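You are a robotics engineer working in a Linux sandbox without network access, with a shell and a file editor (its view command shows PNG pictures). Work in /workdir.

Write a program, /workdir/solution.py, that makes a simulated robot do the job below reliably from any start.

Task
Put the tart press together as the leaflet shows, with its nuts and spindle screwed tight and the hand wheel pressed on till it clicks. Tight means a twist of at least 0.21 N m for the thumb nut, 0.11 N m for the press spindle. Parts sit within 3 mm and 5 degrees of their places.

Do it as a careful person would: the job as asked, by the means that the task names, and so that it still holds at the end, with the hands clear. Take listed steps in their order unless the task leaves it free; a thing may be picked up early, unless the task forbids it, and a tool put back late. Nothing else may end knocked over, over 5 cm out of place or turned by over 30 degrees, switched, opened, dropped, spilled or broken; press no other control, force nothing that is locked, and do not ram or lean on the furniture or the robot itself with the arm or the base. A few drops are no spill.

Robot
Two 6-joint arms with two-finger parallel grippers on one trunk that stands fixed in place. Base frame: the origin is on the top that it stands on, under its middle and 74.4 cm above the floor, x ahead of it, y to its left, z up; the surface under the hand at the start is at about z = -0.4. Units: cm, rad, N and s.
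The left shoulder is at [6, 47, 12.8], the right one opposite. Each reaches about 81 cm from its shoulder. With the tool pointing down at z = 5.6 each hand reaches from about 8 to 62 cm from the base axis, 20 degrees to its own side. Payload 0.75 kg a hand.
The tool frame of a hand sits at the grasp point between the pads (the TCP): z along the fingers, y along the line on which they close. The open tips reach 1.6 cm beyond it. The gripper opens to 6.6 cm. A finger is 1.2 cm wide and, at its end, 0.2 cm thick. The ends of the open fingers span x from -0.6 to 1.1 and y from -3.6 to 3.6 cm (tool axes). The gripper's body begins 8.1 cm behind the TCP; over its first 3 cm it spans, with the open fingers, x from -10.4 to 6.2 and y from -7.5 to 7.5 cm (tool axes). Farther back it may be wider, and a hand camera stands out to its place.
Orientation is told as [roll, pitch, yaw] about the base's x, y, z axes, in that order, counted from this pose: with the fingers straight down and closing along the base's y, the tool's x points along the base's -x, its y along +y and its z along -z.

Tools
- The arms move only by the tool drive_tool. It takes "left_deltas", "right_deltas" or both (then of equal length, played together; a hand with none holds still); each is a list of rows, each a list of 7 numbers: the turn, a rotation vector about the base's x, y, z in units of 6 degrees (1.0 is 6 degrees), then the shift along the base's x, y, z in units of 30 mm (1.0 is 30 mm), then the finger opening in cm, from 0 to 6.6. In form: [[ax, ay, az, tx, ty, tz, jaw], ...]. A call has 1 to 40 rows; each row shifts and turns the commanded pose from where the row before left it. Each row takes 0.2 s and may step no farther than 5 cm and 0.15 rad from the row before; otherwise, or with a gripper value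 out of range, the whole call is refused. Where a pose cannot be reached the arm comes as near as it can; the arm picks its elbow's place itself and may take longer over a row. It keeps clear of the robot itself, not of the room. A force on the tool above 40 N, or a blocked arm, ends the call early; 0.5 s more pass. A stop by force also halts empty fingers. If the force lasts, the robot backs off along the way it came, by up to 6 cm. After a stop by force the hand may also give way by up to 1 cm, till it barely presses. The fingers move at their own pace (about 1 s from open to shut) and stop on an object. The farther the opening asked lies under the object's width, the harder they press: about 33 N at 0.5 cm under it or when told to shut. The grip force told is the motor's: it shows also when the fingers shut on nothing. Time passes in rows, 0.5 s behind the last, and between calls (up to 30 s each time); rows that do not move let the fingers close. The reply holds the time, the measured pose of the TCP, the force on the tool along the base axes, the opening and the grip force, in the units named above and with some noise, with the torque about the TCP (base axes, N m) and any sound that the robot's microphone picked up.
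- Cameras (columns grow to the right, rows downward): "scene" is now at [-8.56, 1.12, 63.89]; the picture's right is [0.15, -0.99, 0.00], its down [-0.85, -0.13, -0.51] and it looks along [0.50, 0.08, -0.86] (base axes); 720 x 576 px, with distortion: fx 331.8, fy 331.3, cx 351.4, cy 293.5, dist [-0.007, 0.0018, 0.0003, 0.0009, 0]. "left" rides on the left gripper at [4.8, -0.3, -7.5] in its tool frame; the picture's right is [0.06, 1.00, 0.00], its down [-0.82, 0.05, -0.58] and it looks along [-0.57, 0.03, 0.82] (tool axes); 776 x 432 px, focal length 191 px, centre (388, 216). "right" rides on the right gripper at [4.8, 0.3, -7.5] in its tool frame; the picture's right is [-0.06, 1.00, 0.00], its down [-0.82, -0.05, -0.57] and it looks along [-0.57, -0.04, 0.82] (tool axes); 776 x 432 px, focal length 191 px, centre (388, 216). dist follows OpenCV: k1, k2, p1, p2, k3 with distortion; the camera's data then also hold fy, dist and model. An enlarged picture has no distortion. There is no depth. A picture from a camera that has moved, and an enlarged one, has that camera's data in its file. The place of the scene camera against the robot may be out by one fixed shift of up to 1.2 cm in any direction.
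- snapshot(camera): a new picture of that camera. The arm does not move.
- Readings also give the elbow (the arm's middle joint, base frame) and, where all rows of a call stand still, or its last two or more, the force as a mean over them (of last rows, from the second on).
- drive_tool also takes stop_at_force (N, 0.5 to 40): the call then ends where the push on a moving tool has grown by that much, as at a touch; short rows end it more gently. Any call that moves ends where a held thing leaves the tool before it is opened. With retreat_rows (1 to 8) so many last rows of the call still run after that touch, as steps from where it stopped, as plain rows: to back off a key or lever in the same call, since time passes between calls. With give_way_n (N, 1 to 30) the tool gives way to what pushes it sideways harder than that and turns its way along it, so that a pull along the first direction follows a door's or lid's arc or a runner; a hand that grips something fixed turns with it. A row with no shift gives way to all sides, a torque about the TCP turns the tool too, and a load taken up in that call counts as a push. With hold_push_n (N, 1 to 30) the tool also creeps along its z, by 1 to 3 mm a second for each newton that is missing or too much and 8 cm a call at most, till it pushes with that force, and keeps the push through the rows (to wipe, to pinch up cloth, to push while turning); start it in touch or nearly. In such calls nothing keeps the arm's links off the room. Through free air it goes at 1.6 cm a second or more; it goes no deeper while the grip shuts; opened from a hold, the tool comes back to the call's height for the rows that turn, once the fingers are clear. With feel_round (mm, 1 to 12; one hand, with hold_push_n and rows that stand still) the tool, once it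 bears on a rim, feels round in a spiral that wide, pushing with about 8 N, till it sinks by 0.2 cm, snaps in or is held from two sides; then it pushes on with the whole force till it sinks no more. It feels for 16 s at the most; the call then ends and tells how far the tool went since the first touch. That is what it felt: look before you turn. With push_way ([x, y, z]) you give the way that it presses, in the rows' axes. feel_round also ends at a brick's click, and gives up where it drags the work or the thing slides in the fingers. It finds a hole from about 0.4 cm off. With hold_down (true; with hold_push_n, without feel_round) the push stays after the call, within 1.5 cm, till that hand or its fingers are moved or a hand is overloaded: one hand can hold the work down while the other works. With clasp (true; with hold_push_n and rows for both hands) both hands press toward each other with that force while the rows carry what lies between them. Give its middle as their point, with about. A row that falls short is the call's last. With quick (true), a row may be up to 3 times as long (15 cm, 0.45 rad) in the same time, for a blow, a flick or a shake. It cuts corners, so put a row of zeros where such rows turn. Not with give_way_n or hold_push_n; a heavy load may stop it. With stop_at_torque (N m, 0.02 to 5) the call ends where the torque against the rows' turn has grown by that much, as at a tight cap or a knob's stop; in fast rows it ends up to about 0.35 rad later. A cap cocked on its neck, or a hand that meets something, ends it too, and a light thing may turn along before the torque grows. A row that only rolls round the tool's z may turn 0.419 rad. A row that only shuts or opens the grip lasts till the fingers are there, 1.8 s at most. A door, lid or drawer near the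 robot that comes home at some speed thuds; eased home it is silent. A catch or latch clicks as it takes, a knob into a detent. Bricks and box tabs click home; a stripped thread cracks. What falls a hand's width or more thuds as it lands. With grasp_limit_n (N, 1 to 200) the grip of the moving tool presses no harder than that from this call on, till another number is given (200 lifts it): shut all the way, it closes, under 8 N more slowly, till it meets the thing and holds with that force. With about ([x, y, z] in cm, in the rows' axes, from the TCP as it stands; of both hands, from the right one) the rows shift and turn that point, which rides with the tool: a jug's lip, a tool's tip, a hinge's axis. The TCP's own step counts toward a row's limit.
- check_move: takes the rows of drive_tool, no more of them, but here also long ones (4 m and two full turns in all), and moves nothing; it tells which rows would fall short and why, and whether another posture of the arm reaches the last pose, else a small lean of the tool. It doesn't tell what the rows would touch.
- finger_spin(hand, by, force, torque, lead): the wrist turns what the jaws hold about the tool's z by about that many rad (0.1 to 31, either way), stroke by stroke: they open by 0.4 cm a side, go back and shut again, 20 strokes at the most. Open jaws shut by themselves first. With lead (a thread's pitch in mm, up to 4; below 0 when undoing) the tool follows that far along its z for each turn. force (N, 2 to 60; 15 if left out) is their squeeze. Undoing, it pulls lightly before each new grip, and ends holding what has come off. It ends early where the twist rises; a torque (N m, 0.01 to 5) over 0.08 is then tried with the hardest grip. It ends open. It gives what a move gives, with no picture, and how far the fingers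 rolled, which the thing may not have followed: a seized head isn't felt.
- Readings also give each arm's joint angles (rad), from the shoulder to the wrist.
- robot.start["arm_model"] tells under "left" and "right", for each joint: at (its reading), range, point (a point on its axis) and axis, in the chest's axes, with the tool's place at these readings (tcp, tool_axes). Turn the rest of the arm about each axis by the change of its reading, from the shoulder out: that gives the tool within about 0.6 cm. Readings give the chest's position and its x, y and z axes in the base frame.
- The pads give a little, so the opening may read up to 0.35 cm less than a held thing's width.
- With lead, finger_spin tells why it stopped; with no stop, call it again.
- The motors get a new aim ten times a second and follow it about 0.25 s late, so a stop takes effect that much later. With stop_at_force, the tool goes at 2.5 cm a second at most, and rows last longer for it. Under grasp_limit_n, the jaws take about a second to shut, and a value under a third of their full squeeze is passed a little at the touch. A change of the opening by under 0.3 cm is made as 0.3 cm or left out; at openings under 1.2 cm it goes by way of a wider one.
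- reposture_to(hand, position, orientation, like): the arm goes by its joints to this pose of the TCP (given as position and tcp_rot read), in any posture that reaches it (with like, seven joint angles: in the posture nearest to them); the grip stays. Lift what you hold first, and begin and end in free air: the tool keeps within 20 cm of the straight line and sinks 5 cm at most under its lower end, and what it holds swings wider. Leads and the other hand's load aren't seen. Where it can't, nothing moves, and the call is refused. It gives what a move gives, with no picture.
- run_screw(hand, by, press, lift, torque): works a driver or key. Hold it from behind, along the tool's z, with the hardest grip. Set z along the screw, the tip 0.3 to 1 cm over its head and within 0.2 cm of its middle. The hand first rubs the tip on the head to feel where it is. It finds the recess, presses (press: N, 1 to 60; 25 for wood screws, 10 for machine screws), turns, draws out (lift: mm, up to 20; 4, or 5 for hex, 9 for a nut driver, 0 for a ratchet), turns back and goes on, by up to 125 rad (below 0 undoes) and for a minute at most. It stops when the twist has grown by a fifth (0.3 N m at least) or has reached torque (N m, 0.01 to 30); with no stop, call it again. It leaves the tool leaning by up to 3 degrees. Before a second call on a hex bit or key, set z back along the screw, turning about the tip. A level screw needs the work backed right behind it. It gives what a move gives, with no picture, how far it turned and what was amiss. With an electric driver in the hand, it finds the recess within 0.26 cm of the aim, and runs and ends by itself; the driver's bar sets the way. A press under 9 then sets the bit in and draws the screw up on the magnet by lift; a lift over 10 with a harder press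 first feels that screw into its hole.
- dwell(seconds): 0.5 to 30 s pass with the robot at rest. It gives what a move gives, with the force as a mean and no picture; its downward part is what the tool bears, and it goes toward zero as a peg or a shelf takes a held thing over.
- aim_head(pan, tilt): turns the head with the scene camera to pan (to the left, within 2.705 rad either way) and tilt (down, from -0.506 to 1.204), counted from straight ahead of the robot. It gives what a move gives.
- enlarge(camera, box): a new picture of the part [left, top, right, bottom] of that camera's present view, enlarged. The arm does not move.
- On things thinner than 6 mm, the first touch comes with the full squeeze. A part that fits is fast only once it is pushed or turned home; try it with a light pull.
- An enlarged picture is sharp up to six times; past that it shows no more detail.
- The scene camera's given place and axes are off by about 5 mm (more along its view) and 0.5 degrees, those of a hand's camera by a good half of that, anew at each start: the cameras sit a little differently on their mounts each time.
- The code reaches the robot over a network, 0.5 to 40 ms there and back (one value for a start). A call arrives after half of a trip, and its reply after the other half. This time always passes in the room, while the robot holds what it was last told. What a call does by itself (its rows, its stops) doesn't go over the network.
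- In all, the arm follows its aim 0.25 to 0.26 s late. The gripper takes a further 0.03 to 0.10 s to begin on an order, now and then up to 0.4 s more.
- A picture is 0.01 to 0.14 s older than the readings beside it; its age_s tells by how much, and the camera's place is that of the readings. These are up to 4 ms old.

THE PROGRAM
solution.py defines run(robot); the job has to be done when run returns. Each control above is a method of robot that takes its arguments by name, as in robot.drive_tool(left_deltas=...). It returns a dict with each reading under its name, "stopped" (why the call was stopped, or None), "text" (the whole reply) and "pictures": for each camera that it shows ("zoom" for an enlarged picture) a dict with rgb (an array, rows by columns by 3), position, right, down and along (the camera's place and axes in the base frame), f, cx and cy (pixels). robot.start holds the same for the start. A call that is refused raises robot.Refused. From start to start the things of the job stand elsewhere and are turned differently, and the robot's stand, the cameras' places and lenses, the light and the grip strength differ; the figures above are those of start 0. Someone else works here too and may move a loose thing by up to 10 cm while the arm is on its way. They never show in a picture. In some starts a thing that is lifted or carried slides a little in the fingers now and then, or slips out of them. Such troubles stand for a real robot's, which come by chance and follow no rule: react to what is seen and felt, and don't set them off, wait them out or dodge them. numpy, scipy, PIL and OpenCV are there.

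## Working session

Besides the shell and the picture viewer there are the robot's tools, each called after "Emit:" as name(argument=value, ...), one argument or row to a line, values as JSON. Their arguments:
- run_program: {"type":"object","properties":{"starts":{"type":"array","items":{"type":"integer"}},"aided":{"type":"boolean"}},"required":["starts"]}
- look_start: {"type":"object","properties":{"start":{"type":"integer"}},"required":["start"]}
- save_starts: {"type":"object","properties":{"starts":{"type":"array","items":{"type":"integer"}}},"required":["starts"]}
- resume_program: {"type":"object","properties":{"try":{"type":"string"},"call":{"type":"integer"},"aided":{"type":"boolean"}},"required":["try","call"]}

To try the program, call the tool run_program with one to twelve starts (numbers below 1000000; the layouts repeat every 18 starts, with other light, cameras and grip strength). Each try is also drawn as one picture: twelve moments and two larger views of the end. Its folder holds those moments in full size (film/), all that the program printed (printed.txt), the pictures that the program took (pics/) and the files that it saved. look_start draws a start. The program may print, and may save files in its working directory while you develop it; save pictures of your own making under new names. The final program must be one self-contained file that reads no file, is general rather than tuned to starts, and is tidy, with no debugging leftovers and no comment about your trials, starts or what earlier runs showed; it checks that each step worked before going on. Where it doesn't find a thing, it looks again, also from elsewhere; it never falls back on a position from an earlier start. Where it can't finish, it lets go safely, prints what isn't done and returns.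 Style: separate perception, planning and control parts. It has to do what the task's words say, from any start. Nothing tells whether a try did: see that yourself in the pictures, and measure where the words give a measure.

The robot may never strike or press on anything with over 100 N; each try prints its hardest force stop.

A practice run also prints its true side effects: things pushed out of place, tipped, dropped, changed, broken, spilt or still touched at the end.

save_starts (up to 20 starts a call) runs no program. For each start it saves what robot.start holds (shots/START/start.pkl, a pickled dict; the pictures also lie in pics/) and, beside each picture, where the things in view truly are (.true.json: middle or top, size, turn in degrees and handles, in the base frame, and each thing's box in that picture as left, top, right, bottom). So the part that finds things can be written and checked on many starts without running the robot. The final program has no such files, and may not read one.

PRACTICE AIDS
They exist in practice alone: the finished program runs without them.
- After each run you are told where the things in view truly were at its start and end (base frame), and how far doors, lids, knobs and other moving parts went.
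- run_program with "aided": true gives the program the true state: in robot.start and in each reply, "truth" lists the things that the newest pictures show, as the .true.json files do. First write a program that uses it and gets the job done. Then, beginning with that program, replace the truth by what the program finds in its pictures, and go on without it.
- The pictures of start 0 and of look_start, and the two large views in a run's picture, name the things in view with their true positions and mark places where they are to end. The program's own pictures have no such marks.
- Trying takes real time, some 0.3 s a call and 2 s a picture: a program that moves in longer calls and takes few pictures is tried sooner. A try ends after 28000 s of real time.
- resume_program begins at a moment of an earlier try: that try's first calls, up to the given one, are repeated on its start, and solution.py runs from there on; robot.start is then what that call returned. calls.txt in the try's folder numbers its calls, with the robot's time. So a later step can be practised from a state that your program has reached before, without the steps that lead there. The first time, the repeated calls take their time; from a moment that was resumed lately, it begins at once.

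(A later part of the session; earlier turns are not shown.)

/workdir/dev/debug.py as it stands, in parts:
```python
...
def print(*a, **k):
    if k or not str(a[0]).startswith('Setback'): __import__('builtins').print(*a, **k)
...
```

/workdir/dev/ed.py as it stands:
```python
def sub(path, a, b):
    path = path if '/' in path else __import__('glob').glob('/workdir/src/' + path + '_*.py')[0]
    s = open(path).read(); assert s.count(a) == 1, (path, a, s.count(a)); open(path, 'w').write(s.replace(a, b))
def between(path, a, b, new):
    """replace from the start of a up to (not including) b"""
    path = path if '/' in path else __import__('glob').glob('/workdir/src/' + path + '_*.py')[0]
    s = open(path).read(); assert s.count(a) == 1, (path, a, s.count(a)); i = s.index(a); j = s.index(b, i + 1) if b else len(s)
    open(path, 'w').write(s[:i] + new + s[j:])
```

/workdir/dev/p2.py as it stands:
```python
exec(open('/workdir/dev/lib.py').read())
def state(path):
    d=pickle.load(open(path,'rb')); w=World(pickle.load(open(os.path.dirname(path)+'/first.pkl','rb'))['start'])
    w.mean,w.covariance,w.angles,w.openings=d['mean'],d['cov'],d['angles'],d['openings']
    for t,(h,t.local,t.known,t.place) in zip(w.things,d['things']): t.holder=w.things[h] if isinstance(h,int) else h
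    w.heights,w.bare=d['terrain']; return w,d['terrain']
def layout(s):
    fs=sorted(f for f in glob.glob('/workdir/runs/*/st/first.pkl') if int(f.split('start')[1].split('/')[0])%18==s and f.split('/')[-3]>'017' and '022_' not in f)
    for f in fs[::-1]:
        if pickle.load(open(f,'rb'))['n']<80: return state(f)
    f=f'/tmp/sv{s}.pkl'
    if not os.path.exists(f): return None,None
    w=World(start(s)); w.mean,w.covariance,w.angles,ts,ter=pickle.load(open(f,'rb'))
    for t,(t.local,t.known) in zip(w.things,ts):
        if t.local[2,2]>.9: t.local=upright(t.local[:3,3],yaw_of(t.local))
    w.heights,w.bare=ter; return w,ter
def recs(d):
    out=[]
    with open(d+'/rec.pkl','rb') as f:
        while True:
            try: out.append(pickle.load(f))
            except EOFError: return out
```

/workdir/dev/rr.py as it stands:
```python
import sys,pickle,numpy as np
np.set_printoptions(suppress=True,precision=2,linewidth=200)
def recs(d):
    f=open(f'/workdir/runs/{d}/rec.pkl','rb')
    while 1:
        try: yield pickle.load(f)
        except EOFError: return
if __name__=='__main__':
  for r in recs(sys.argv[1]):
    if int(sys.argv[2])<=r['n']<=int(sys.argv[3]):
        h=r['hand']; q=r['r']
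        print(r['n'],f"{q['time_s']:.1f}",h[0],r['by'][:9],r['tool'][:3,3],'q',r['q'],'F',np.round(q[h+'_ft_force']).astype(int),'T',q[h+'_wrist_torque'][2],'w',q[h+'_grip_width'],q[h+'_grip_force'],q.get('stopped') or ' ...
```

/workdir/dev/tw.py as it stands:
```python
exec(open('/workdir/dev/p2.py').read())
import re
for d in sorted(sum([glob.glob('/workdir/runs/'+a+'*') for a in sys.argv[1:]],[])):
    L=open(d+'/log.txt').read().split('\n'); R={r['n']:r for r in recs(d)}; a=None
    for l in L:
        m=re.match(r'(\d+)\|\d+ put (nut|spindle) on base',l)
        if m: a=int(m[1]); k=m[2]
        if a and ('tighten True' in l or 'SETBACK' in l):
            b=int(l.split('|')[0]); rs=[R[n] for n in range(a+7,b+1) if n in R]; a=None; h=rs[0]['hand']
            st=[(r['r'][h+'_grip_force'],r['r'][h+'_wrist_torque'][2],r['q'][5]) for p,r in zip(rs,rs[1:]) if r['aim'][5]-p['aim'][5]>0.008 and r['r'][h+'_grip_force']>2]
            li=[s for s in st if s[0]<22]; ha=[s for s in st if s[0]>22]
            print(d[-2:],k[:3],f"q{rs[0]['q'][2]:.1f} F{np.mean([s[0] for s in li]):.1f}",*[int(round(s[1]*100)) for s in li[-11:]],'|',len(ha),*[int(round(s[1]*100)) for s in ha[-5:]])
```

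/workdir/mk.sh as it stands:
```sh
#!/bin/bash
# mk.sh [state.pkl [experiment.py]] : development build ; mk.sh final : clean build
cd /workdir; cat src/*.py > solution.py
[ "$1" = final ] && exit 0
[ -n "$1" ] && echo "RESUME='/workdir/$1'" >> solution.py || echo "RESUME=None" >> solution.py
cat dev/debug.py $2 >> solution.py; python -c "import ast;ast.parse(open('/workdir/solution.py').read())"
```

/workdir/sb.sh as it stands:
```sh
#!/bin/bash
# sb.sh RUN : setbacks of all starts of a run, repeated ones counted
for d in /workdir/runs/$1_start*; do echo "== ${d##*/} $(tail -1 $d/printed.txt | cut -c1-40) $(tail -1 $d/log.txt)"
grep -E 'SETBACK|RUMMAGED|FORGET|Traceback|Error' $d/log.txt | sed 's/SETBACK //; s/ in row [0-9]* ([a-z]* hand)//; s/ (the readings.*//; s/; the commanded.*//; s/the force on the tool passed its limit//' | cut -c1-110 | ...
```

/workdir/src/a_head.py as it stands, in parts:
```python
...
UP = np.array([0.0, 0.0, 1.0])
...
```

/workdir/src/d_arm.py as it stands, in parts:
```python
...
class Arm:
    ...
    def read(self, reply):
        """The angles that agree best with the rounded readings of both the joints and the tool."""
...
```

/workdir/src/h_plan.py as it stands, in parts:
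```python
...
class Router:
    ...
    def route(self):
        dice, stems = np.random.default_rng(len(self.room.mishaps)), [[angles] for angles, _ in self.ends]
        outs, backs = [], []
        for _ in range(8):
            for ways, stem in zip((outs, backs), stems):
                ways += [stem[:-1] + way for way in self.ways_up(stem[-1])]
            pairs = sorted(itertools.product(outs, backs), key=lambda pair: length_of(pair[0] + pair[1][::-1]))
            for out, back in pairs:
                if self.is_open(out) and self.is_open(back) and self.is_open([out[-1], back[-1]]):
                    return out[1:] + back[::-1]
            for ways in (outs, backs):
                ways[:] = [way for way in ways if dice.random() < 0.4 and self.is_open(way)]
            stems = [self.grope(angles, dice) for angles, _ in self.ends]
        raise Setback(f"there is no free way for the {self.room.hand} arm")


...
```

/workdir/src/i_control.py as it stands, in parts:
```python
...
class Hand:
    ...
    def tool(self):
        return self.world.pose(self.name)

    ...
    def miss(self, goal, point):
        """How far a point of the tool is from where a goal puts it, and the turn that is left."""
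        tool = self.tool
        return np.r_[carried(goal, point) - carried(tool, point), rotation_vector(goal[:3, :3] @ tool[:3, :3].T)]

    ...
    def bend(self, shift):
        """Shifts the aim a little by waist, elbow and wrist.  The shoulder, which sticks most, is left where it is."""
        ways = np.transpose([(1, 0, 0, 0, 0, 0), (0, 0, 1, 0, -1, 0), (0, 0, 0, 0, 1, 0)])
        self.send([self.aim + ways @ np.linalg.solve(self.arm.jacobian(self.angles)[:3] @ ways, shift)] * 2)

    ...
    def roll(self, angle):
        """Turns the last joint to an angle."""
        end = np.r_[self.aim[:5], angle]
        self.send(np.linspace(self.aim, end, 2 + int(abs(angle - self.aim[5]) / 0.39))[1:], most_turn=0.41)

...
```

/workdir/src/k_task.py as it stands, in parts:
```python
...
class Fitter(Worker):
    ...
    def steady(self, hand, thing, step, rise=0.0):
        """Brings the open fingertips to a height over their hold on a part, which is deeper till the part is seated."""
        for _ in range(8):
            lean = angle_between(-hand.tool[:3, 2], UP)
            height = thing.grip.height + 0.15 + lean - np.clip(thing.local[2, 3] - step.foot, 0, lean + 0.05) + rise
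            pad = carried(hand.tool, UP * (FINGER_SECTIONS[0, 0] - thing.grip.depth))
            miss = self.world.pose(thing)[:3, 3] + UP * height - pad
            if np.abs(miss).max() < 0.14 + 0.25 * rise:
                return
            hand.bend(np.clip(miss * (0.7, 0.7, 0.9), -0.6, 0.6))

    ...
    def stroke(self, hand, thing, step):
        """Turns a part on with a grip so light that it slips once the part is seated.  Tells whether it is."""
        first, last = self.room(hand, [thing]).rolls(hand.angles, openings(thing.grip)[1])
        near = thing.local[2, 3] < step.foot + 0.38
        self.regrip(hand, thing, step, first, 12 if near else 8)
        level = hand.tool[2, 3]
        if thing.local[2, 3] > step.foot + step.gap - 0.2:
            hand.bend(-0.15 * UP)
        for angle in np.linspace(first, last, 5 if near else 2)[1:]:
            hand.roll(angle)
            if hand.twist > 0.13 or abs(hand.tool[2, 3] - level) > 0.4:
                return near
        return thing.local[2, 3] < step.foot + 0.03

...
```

```bash
cd /workdir && ./sb.sh 041; python dev/sc.py 041; python dev/tw.py 041; grep -hE "put nut|tighten|SETB|STEP|steady| base 0.* \[-?[1-9]" runs/041_start42/log.txt | cut -c1-120 | sed -n 3,50p
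```

```text
== 041_start42 The press is put together. 645|866 END real 859 cpu 55 MB 342
  199|292 the right arm was stopped: the held thing left the tool 
== 041_start44 The press is put together. 584|775 END real 781 cpu 50 MB 341
== 041_start47 The press is put together. 639|877 END real 915 cpu 67 MB 356
  214|304 FORGET nut [567.0 266.7 0.0 0.0 0.0 -0.0] 
  214|304 the nut isn't where it was 
start42 nutr r57 le12/15 q0.71/0.71 n8 st29 BAD | nutl r44 le0/1 q1.35/1.34 n9 st51 | spil r51 le0/1 q0.81/0.79 n11 st44
start44 nutl r47 le0/0 q1.20/1.19 n9 st27 | nutl r57 le11/11 q0.72/0.72 n9 st29 | spil r51 le0/0 q0.85/0.82 n9 st32
start47 nutr r51 le0/0 q0.89/0.87 n9 st28 | nutl r49 le0/0 q1.05/1.04 n9 st18 | spil r56 le11/10 q0.75/0.73 n9 st28
42 nut q0.7 F9.3 3 8 9 10 1 7 12 6 12 9 3 | 0
42 nut q1.3 F9.2 -3 9 2 8 6 12 8 6 6 6 23 | 4 34 34 45 46
42 spi q0.8 F7.4 1 8 2 2 1 6 6 5 13 28 | 2 38 47
44 nut q1.2 F8.9 3 1 0 6 4 5 4 2 1 5 24 | 6 30 32 39 40 44
44 nut q0.7 F8.9 3 1 5 2 3 2 8 2 -1 1 17 | 4 35 39 42 42
44 spi q0.8 F8.8 5 3 3 6 2 0 9 4 18 | 5 16 24 18 25 28
47 nut q0.9 F9.5 2 8 8 5 5 6 5 7 3 4 25 | 8 28 34 40 40 46
47 nut q1.0 F9.0 6 3 6 5 6 1 6 6 4 8 14 | 4 17 29 40 44
47 spi q0.8 F7.7 3 5 4 3 3 5 4 0 11 13 20 | 2 27 40
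63|99 STEP nut -9.7
75|120   look tool [0.5 0.2 0.4 -0.0 -0.1 -0.0] base 0.00 [-0.1 0.0 -0.0] nut 0.89 [-1.1 -0.2 0.6 -1.4 2.4 0.0]
99|146 put nut on base [-97.2 -0.0 164.8 0.7 0.6 4.8]
125|187   steady 4
132|197   steady 2
137|203   steady 3
152|226   steady 2
156|232   steady 2
165|246   steady 2
171|255   steady 2
179|264   steady 6
188|276   steady 2
194|284   steady 4
199|292 SETBACK the right arm was stopped in row 4 (right hand): the held thing left the tool; the commanded pose is now
201|296 STEP recovered
203|302   look tool [0.5 0.0 0.3 0.1 0.0 -0.1] base 0.86 [-2.4 -3.6 -2.0] nut 0.89 [-0.2 0.1 -0.1 -0.0 -0.0 -0.0]
215|314   steady 3
221|320   steady 4
234|333 tighten True 11 0.51 [-97.1 0.1 157.1 -0.9 -0.5 4.8] lean 11 [0.9 0.7 0.7 0.0 1.5 -0.4]
236|336 STEP nut 9.7
264|372 put nut on base [96.9 -0.3 164.5 0.6 0.5 -67.7]
276|383   steady 2
286|393   steady 8
293|403   steady 2
297|409   steady 2
304|419   steady 2
311|427   steady 5
319|438   steady 3
325|446   steady 4
331|454   steady 2
338|463   steady 5
344|472   steady 2
348|478   steady 2
354|487   steady 2
358|493   steady 2
367|504   steady 2
371|509   steady 2
378|518   steady 2
382|521   steady 2
387|526 tighten True 13 0.46 [96.9 -0.0 156.7 -0.3 -0.4 -67.7] lean 1 [-0.7 0.3 1.4 -0.0 1.4 -0.4]
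389|528 STEP spindle 0
474|625   steady 7
489|647   steady 2
493|653   steady 2
500|663   steady 2
504|669   steady 2
511|679   steady 2
521|690   steady 8
```

```bash
cd /workdir/dev && cat > rl.py <<'P'
from rr import *
for r in recs(sys.argv[1]):
    if int(sys.argv[2])<=r['n']<=int(sys.argv[3]):
        h=r['hand']; q=r['r']
        print(r['n'],r['control'][:3],r['tool'][:3,3],'q',np.round(r['q'][[1,2,4]]*1e3).astype(int),f"{r['q'][5]:.1f}",'lag',np.round((r['aim']-r['q'])[:5]*1e3).astype(int),'F',np.round(q[h+'_ft_force']).astype(int),q[h+'_wrist_torque'][2],'w',q[h+'_grip_width'])
P
python rl.py 041_start42 160 200;  python rl.py 041_start42 276 288
```

```text
160 rep [40.11 -1.41 18.2 ] q [ 659  773 1511] 2.6 lag [  1 -28 -12  -2   4] F [ 9 13  5] 0.03 w 4.25
161 dri [40.1  -1.42 18.52] q [ 659  763 1520] 2.6 lag [ -1 -28  -6   0  -2] F [-8 -9 -7] -0.03 w 4.25
162 dri [40.12 -1.33 18.89] q [ 658  752 1524] -2.6 lag [ -2 -28   5   1  -6] F [0 0 0] -0.04 w 4.25
164 dri [40.11 -1.33 18.29] q [ 658  771 1511] -2.6 lag [ -3 -28   5   2  -5] F [5 8 3] 0.05 w 4.25
165 dri [40.08 -1.42 18.01] q [ 658  780 1508] -2.6 lag [ -3 -28   2   2  -7] F [ 8 11  6] 0.0 w 4.25
166 dri [40.1  -1.41 17.93] q [ 658  782 1506] -2.6 lag [ -3 -28   0   2  -4] F [6 9 3] -0.01 w 2.96
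167 dri [40.18 -1.41 17.89] q [ 660  780 1504] 2.6 lag [ -2 -30   2   2  -3] F [2 2 0] 0.1 w 2.96
168 dri [40.19 -1.43 17.89] q [ 660  780 1505] 2.6 lag [ -2 -30   2   3  -3] F [ 0 -1 -1] 0.03 w 4.25
169 rep [40.17 -1.46 17.88] q [ 660  780 1506] 2.6 lag [ -2 -30   2   3  -5] F [-5 -8 -6] 0.06 w 4.25
170 dri [40.22 -1.42 18.17] q [ 660  772 1510] 2.6 lag [  1 -28 -14   0   5] F [-5 -7 -7] -0.01 w 4.25
171 dri [40.23 -1.4  18.74] q [ 660  753 1523] 2.6 lag [  1 -28  -6   0   1] F [ -7 -10  -7] 0.0 w 4.25
172 dri [40.21 -1.29 18.88] q [ 660  750 1522] -2.6 lag [  0 -28  -3   2   2] F [ 8 10  6] -0.02 w 4.25
174 dri [40.14 -1.34 18.4 ] q [ 660  764 1517] -2.6 lag [ -1 -28   2   2  -1] F [ 9 11  4] -0.04 w 4.25
175 dri [40.04 -1.47 17.54] q [ 660  792 1503] -2.6 lag [ -2 -28 -15   3   5] F [-6 -7 -6] 0.0 w 4.25
176 dri [40.07 -1.44 17.75] q [ 660  785 1506] -2.6 lag [ -2 -28 -21   2   8] F [-5 -7 -6] -0.03 w 4.25
177 dri [40.15 -1.41 18.33] q [ 660  767 1516] -2.6 lag [ -2 -28 -11   2   0] F [-3 -2 -5] -0.05 w 4.25
178 dri [40.24 -1.39 18.26] q [ 660  770 1511] -2.6 lag [ -1 -28  -4   2  -2] F [10 12  5] 0.0 w 4.25
179 dri [40.24 -1.4  18.05] q [ 660  776 1506] -2.6 lag [  0 -28  -3   2  -1] F [ 9 12  5] -0.01 w 4.25
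180 dri [40.24 -1.4  18.05] q [ 660  777 1506] -2.6 lag [  0 -28  -4   2  -1] F [6 9 2] 0.01 w 2.92
181 dri [40.21 -1.43 17.94] q [ 660  779 1505] -1.3 lag [  0 -28  -6   2   0] F [0 1 0] 0.01 w 2.96
182 dri [40.15 -1.45 17.9 ] q [ 659  782 1505] -0.0 lag [  1 -27  -9  -2   0] F [-4 -5 -1] 0.07 w 2.85
183 dri [40.12 -1.41 17.96] q [ 662  775 1511] 1.3 lag [ -1 -29  -2   0  -5] F [-5 -4 -2] 0.12 w 2.96
184 dri [40.17 -1.38 17.93] q [ 660  780 1504] 2.6 lag [ -1 -28  -7   0   1] F [0 0 0] 0.06 w 2.92
185 dri [40.16 -1.44 17.92] q [ 660  780 1506] 2.6 lag [ -1 -28  -7   2  -1] F [-6 -8 -6] 0.04 w 4.21
186 rep [40.16 -1.44 17.92] q [ 660  780 1506] 2.6 lag [ -1 -28  -7   2  -1] F [-5 -9 -6] 0.08 w 4.21
187 dri [40.16 -1.43 17.96] q [ 660  778 1508] 2.6 lag [  0 -29 -18   0   7] F [10 11  4] 0.01 w 4.21
188 dri [40.2  -1.41 18.6 ] q [ 659  759 1520] 2.6 lag [  1 -28 -14   0   5] F [-5 -8 -7] -0.01 w 4.21
189 dri [40.2  -1.43 18.76] q [ 659  754 1525] -2.6 lag [  1 -28  -8   2   0] F [5 6 2] 0.01 w 4.21
191 dri [40.22 -1.39 18.37] q [ 660  766 1514] -2.6 lag [  1 -28  -1   2  -2] F [ 9 13  6] -0.03 w 4.21
192 dri [40.21 -1.37 17.82] q [ 660  784 1499] -2.6 lag [  2 -28  -9   2   6] F [10 13  5] -0.01 w 4.21
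193 dri [40.21 -1.37 17.82] q [ 660  784 1499] -2.6 lag [  2 -28 -15   2  13] F [ 3  3 -1] -0.04 w 4.21
194 dri [40.08 -1.44 18.02] q [ 660  776 1513] -2.6 lag [  1 -28 -13   2   7] F [ 0  1 -1] -0.02 w 4.21
195 dri [40.07 -1.45 18.03] q [ 660  777 1513] -2.6 lag [  1 -28 -14   2   6] F [ -9 -13  -5] 0.07 w 2.92
196 dri [40.06 -1.38 18.2 ] q [ 660  771 1515] -1.3 lag [  0 -28  -7   2   4] F [-10 -12  -7] 0.12 w 2.96
197 dri [39.92 -1.72 18.18] q [ 660  770 1534] -0.0 lag [  1 -28  -7   3 -14] F [-4 -8 -5] 0.09 w 2.85
198 dri [39.72 -1.33 18.25] q [ 659  769 1524] 1.3 lag [ -3 -28  -6  -3  -5] F [-2  0 -5] 0.03 w 2.96
199 dri [39.76  0.02 18.67] q [ 659  764 1471] 2.6 lag [-15 -28  -1  -9  48] F [12 14  7] -0.01 w 0.23
200 dri [39.59  0.13 18.26] q [ 659  777 1461] 2.6 lag [ -2  -7 -13  -3  10] F [1 3 0] 0.03 w 1.48
276 dri [39.05 17.85 19.12] q [ 279 1339 1495] -0.0 lag [  2 -21 -11   0   1] F [-7  5 -7] 0.03 w 4.17
277 dri [39.14 17.93 19.14] q [ 280 1337 1496] -2.6 lag [ -1 -22  -9   1   0] F [ 0  0 -1] -0.04 w 4.17
279 dri [39.28 17.77 18.98] q [ 280 1342 1482] -2.6 lag [ -1 -22   4   1  -5] F [ 8 -6  6] -0.02 w 4.17
280 dri [39.14 17.92 18.33] q [ 281 1363 1470] -2.6 lag [ -2 -23  -4   1   1] F [ 9 -9  4] 0.0 w 4.17
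281 dri [39.14 17.92 18.33] q [ 281 1363 1470] -2.6 lag [ -3 -23 -10   1   8] F [ 3 -2 -2] 0.02 w 4.17
282 dri [39.04 18.02 18.37] q [ 280 1363 1477] -2.6 lag [ -3 -22 -17   1   7] F [-5  5 -6] 0.0 w 4.17
283 dri [39.12 17.95 18.78] q [ 280 1350 1485] -2.6 lag [ -4 -22  -9   1  -1] F [-7  6 -7] 0.01 w 4.17
284 dri [39.11 17.84 18.8 ] q [ 280 1348 1484] -2.6 lag [ -3 -22   0   1  -9] F [-2  2 -1] -0.05 w 4.17
285 dri [39.22 17.72 18.78] q [ 280 1349 1475] -2.6 lag [ -2 -22   7   1  -8] F [ 7 -6  5] -0.07 w 4.17
286 dri [39.06 17.85 18.23] q [ 280 1367 1465] -2.6 lag [ -1 -22  -4   1   1] F [ 9 -8  5] -0.02 w 4.17
287 dri [39.07 17.87 18.22] q [ 280 1368 1465] -2.6 lag [  0 -22  -5  -2   1] F [1 0 0] -0.01 w 2.92
288 dri [39.07 17.86 18.22] q [ 280 1368 1465] -2.6 lag [  1 -22   0  -4  -4] F [ 7 -5  5] -0.04 w 2.92
```

```bash
cd /workdir && grep -E "take|put|SETB" runs/041_start47/log.txt | cut -c1-130; cat > /tmp/e.py <<'P'
exec(open('/workdir/dev/ed.py').read())
sub('k', '''        for _ in range(8):
            lean =''', '''        for gain in [0.9] + [0.5] * 7:
            lean =''')
sub('k', '< 0.14 + 0.25 * rise', '< 0.16 + 0.25 * rise')
sub('k', 'hand.bend(np.clip(miss * (0.7, 0.7, 0.9), -0.6, 0.6))', 'hand.bend(np.clip(gain * miss, -0.7, 0.7))')
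between('k', '        level = hand.tool[2, 3]', '        return thing.local[2, 3] < step.foot + 0.03', '''        gripped = hand.tool
        if thing.local[2, 3] > step.foot + step.gap - 0.2:
            hand.bend(-0.15 * UP)
        for angle in np.linspace(first, last, 7 if near else 2)[1:]:
            hand.roll(angle)
            if hand.twist > 0.13 or np.linalg.norm(hand.miss(gripped, UP)[:3] / (0.27, 0.27, 0.5)) > 1:
                return near
''')
P
python /tmp/e.py; ./mk.sh
```

```text
30|60 take bridge left cost 2.3 [383.5 305.5 20.4 2.0 23.9 -95.0] [-0.6 0.4 1.9 0.4 1.2 -2.3]
66|104 put bridge on base [0.7 0.2 139.9 0.1 -0.0 -179.9]
66|104 take nut right cost 1.8 [491.5 -56.7 20.5 9.3 7.5 -141.1] [0.8 0.8 1.0 0.0 1.1 0.1]
95|149 put nut on base [-97.1 -0.2 164.2 -0.3 -0.5 -77.6]
210|293 take nut left cost 1.1 [569.5 266.7 20.2 0.0 0.0 180.0] [-0.4 0.8 1.0 -0.0 1.4 -0.4]
214|304 SETBACK the nut isn't where it was
222|312 take nut left cost 2.1 [660.8 252.7 16.8 15.4 -31.6 -63.1] [-0.2 0.9 1.0 -0.6 1.0 -2.0]
248|354 put nut None [119.8 89.9 0.0 0.0 0.0 -92.4]
248|354 take nut left cost 1.0 [120.1 87.4 20.2 -0.0 -0.0 97.4] [-1.4 0.3 1.9 -0.0 1.0 0.0]
281|393 put nut on base [97.2 -0.1 164.5 -0.1 0.3 -48.2]
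383|526 take spindle left cost 3.8 [445.3 404.7 17.7 22.6 30.1 75.2] [-0.5 0.3 2.1 0.9 0.9 0.7]
410|561 put spindle None [120.5 54.8 5.3 0.4 79.3 3.3]
410|561 take spindle left cost 4.0 [122.3 109.5 23.0 -7.0 -43.4 102.1] [-1.2 0.1 2.5 -2.0 0.5 2.2]
440|600 put spindle on block [0.6 -0.2 5.1 0.0 -0.5 -34.3]
440|600 take spindle left cost 2.2 [500.4 403.1 65.6 23.4 -4.2 168.5] [-0.1 0.2 2.0 -0.1 0.6 0.1]
476|640 put spindle on base [0.1 0.1 138.2 0.3 -0.2 -146.2]
575|779 take wheel right cost 0.4 [459.6 -314.0 29.2 0.0 0.0 -160.5] [0.4 0.4 1.7 0.1 1.0 0.0]
602|825 put wheel None [150.1 0.6 -0.0 0.0 0.0 58.6]
602|825 take wheel left cost 2.2 [149.8 2.1 29.4 5.1 -23.4 102.6] [-1.4 0.3 1.9 0.0 0.6 -0.1]
638|871 put wheel on base [0.7 -0.1 186.1 -0.4 -0.1 0.3]
```

View /workdir/runs/039_start47/film.png

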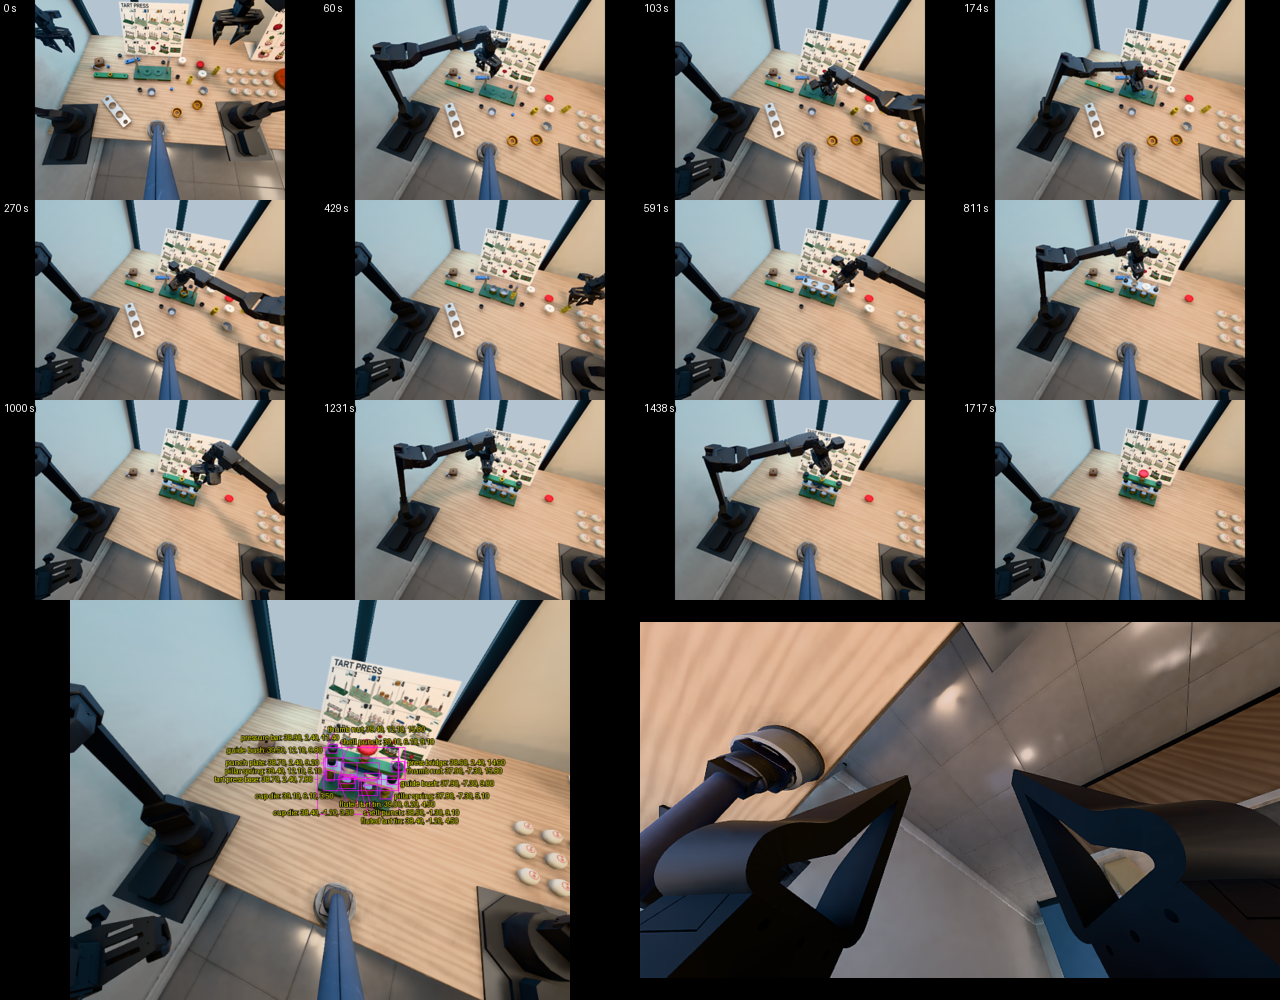

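```bash
cd /workdir && rm -rf bak/src042 && cp -r src bak/src042 && df -h . | tail -1 && du -sh runs && tail -3 solution.py | cut -c1-100
```

```text
/dev/vda        252G  6.7G   75G   9% /
5.0G	runs
        else: _run(Spy(robot))
    except Exception: log(traceback.format_exc()[-900:]); print('EXC')
    log('END real', round(time.time() - DBG['t0']), 'cpu', round(time.process_time()), 'MB', __impor
```

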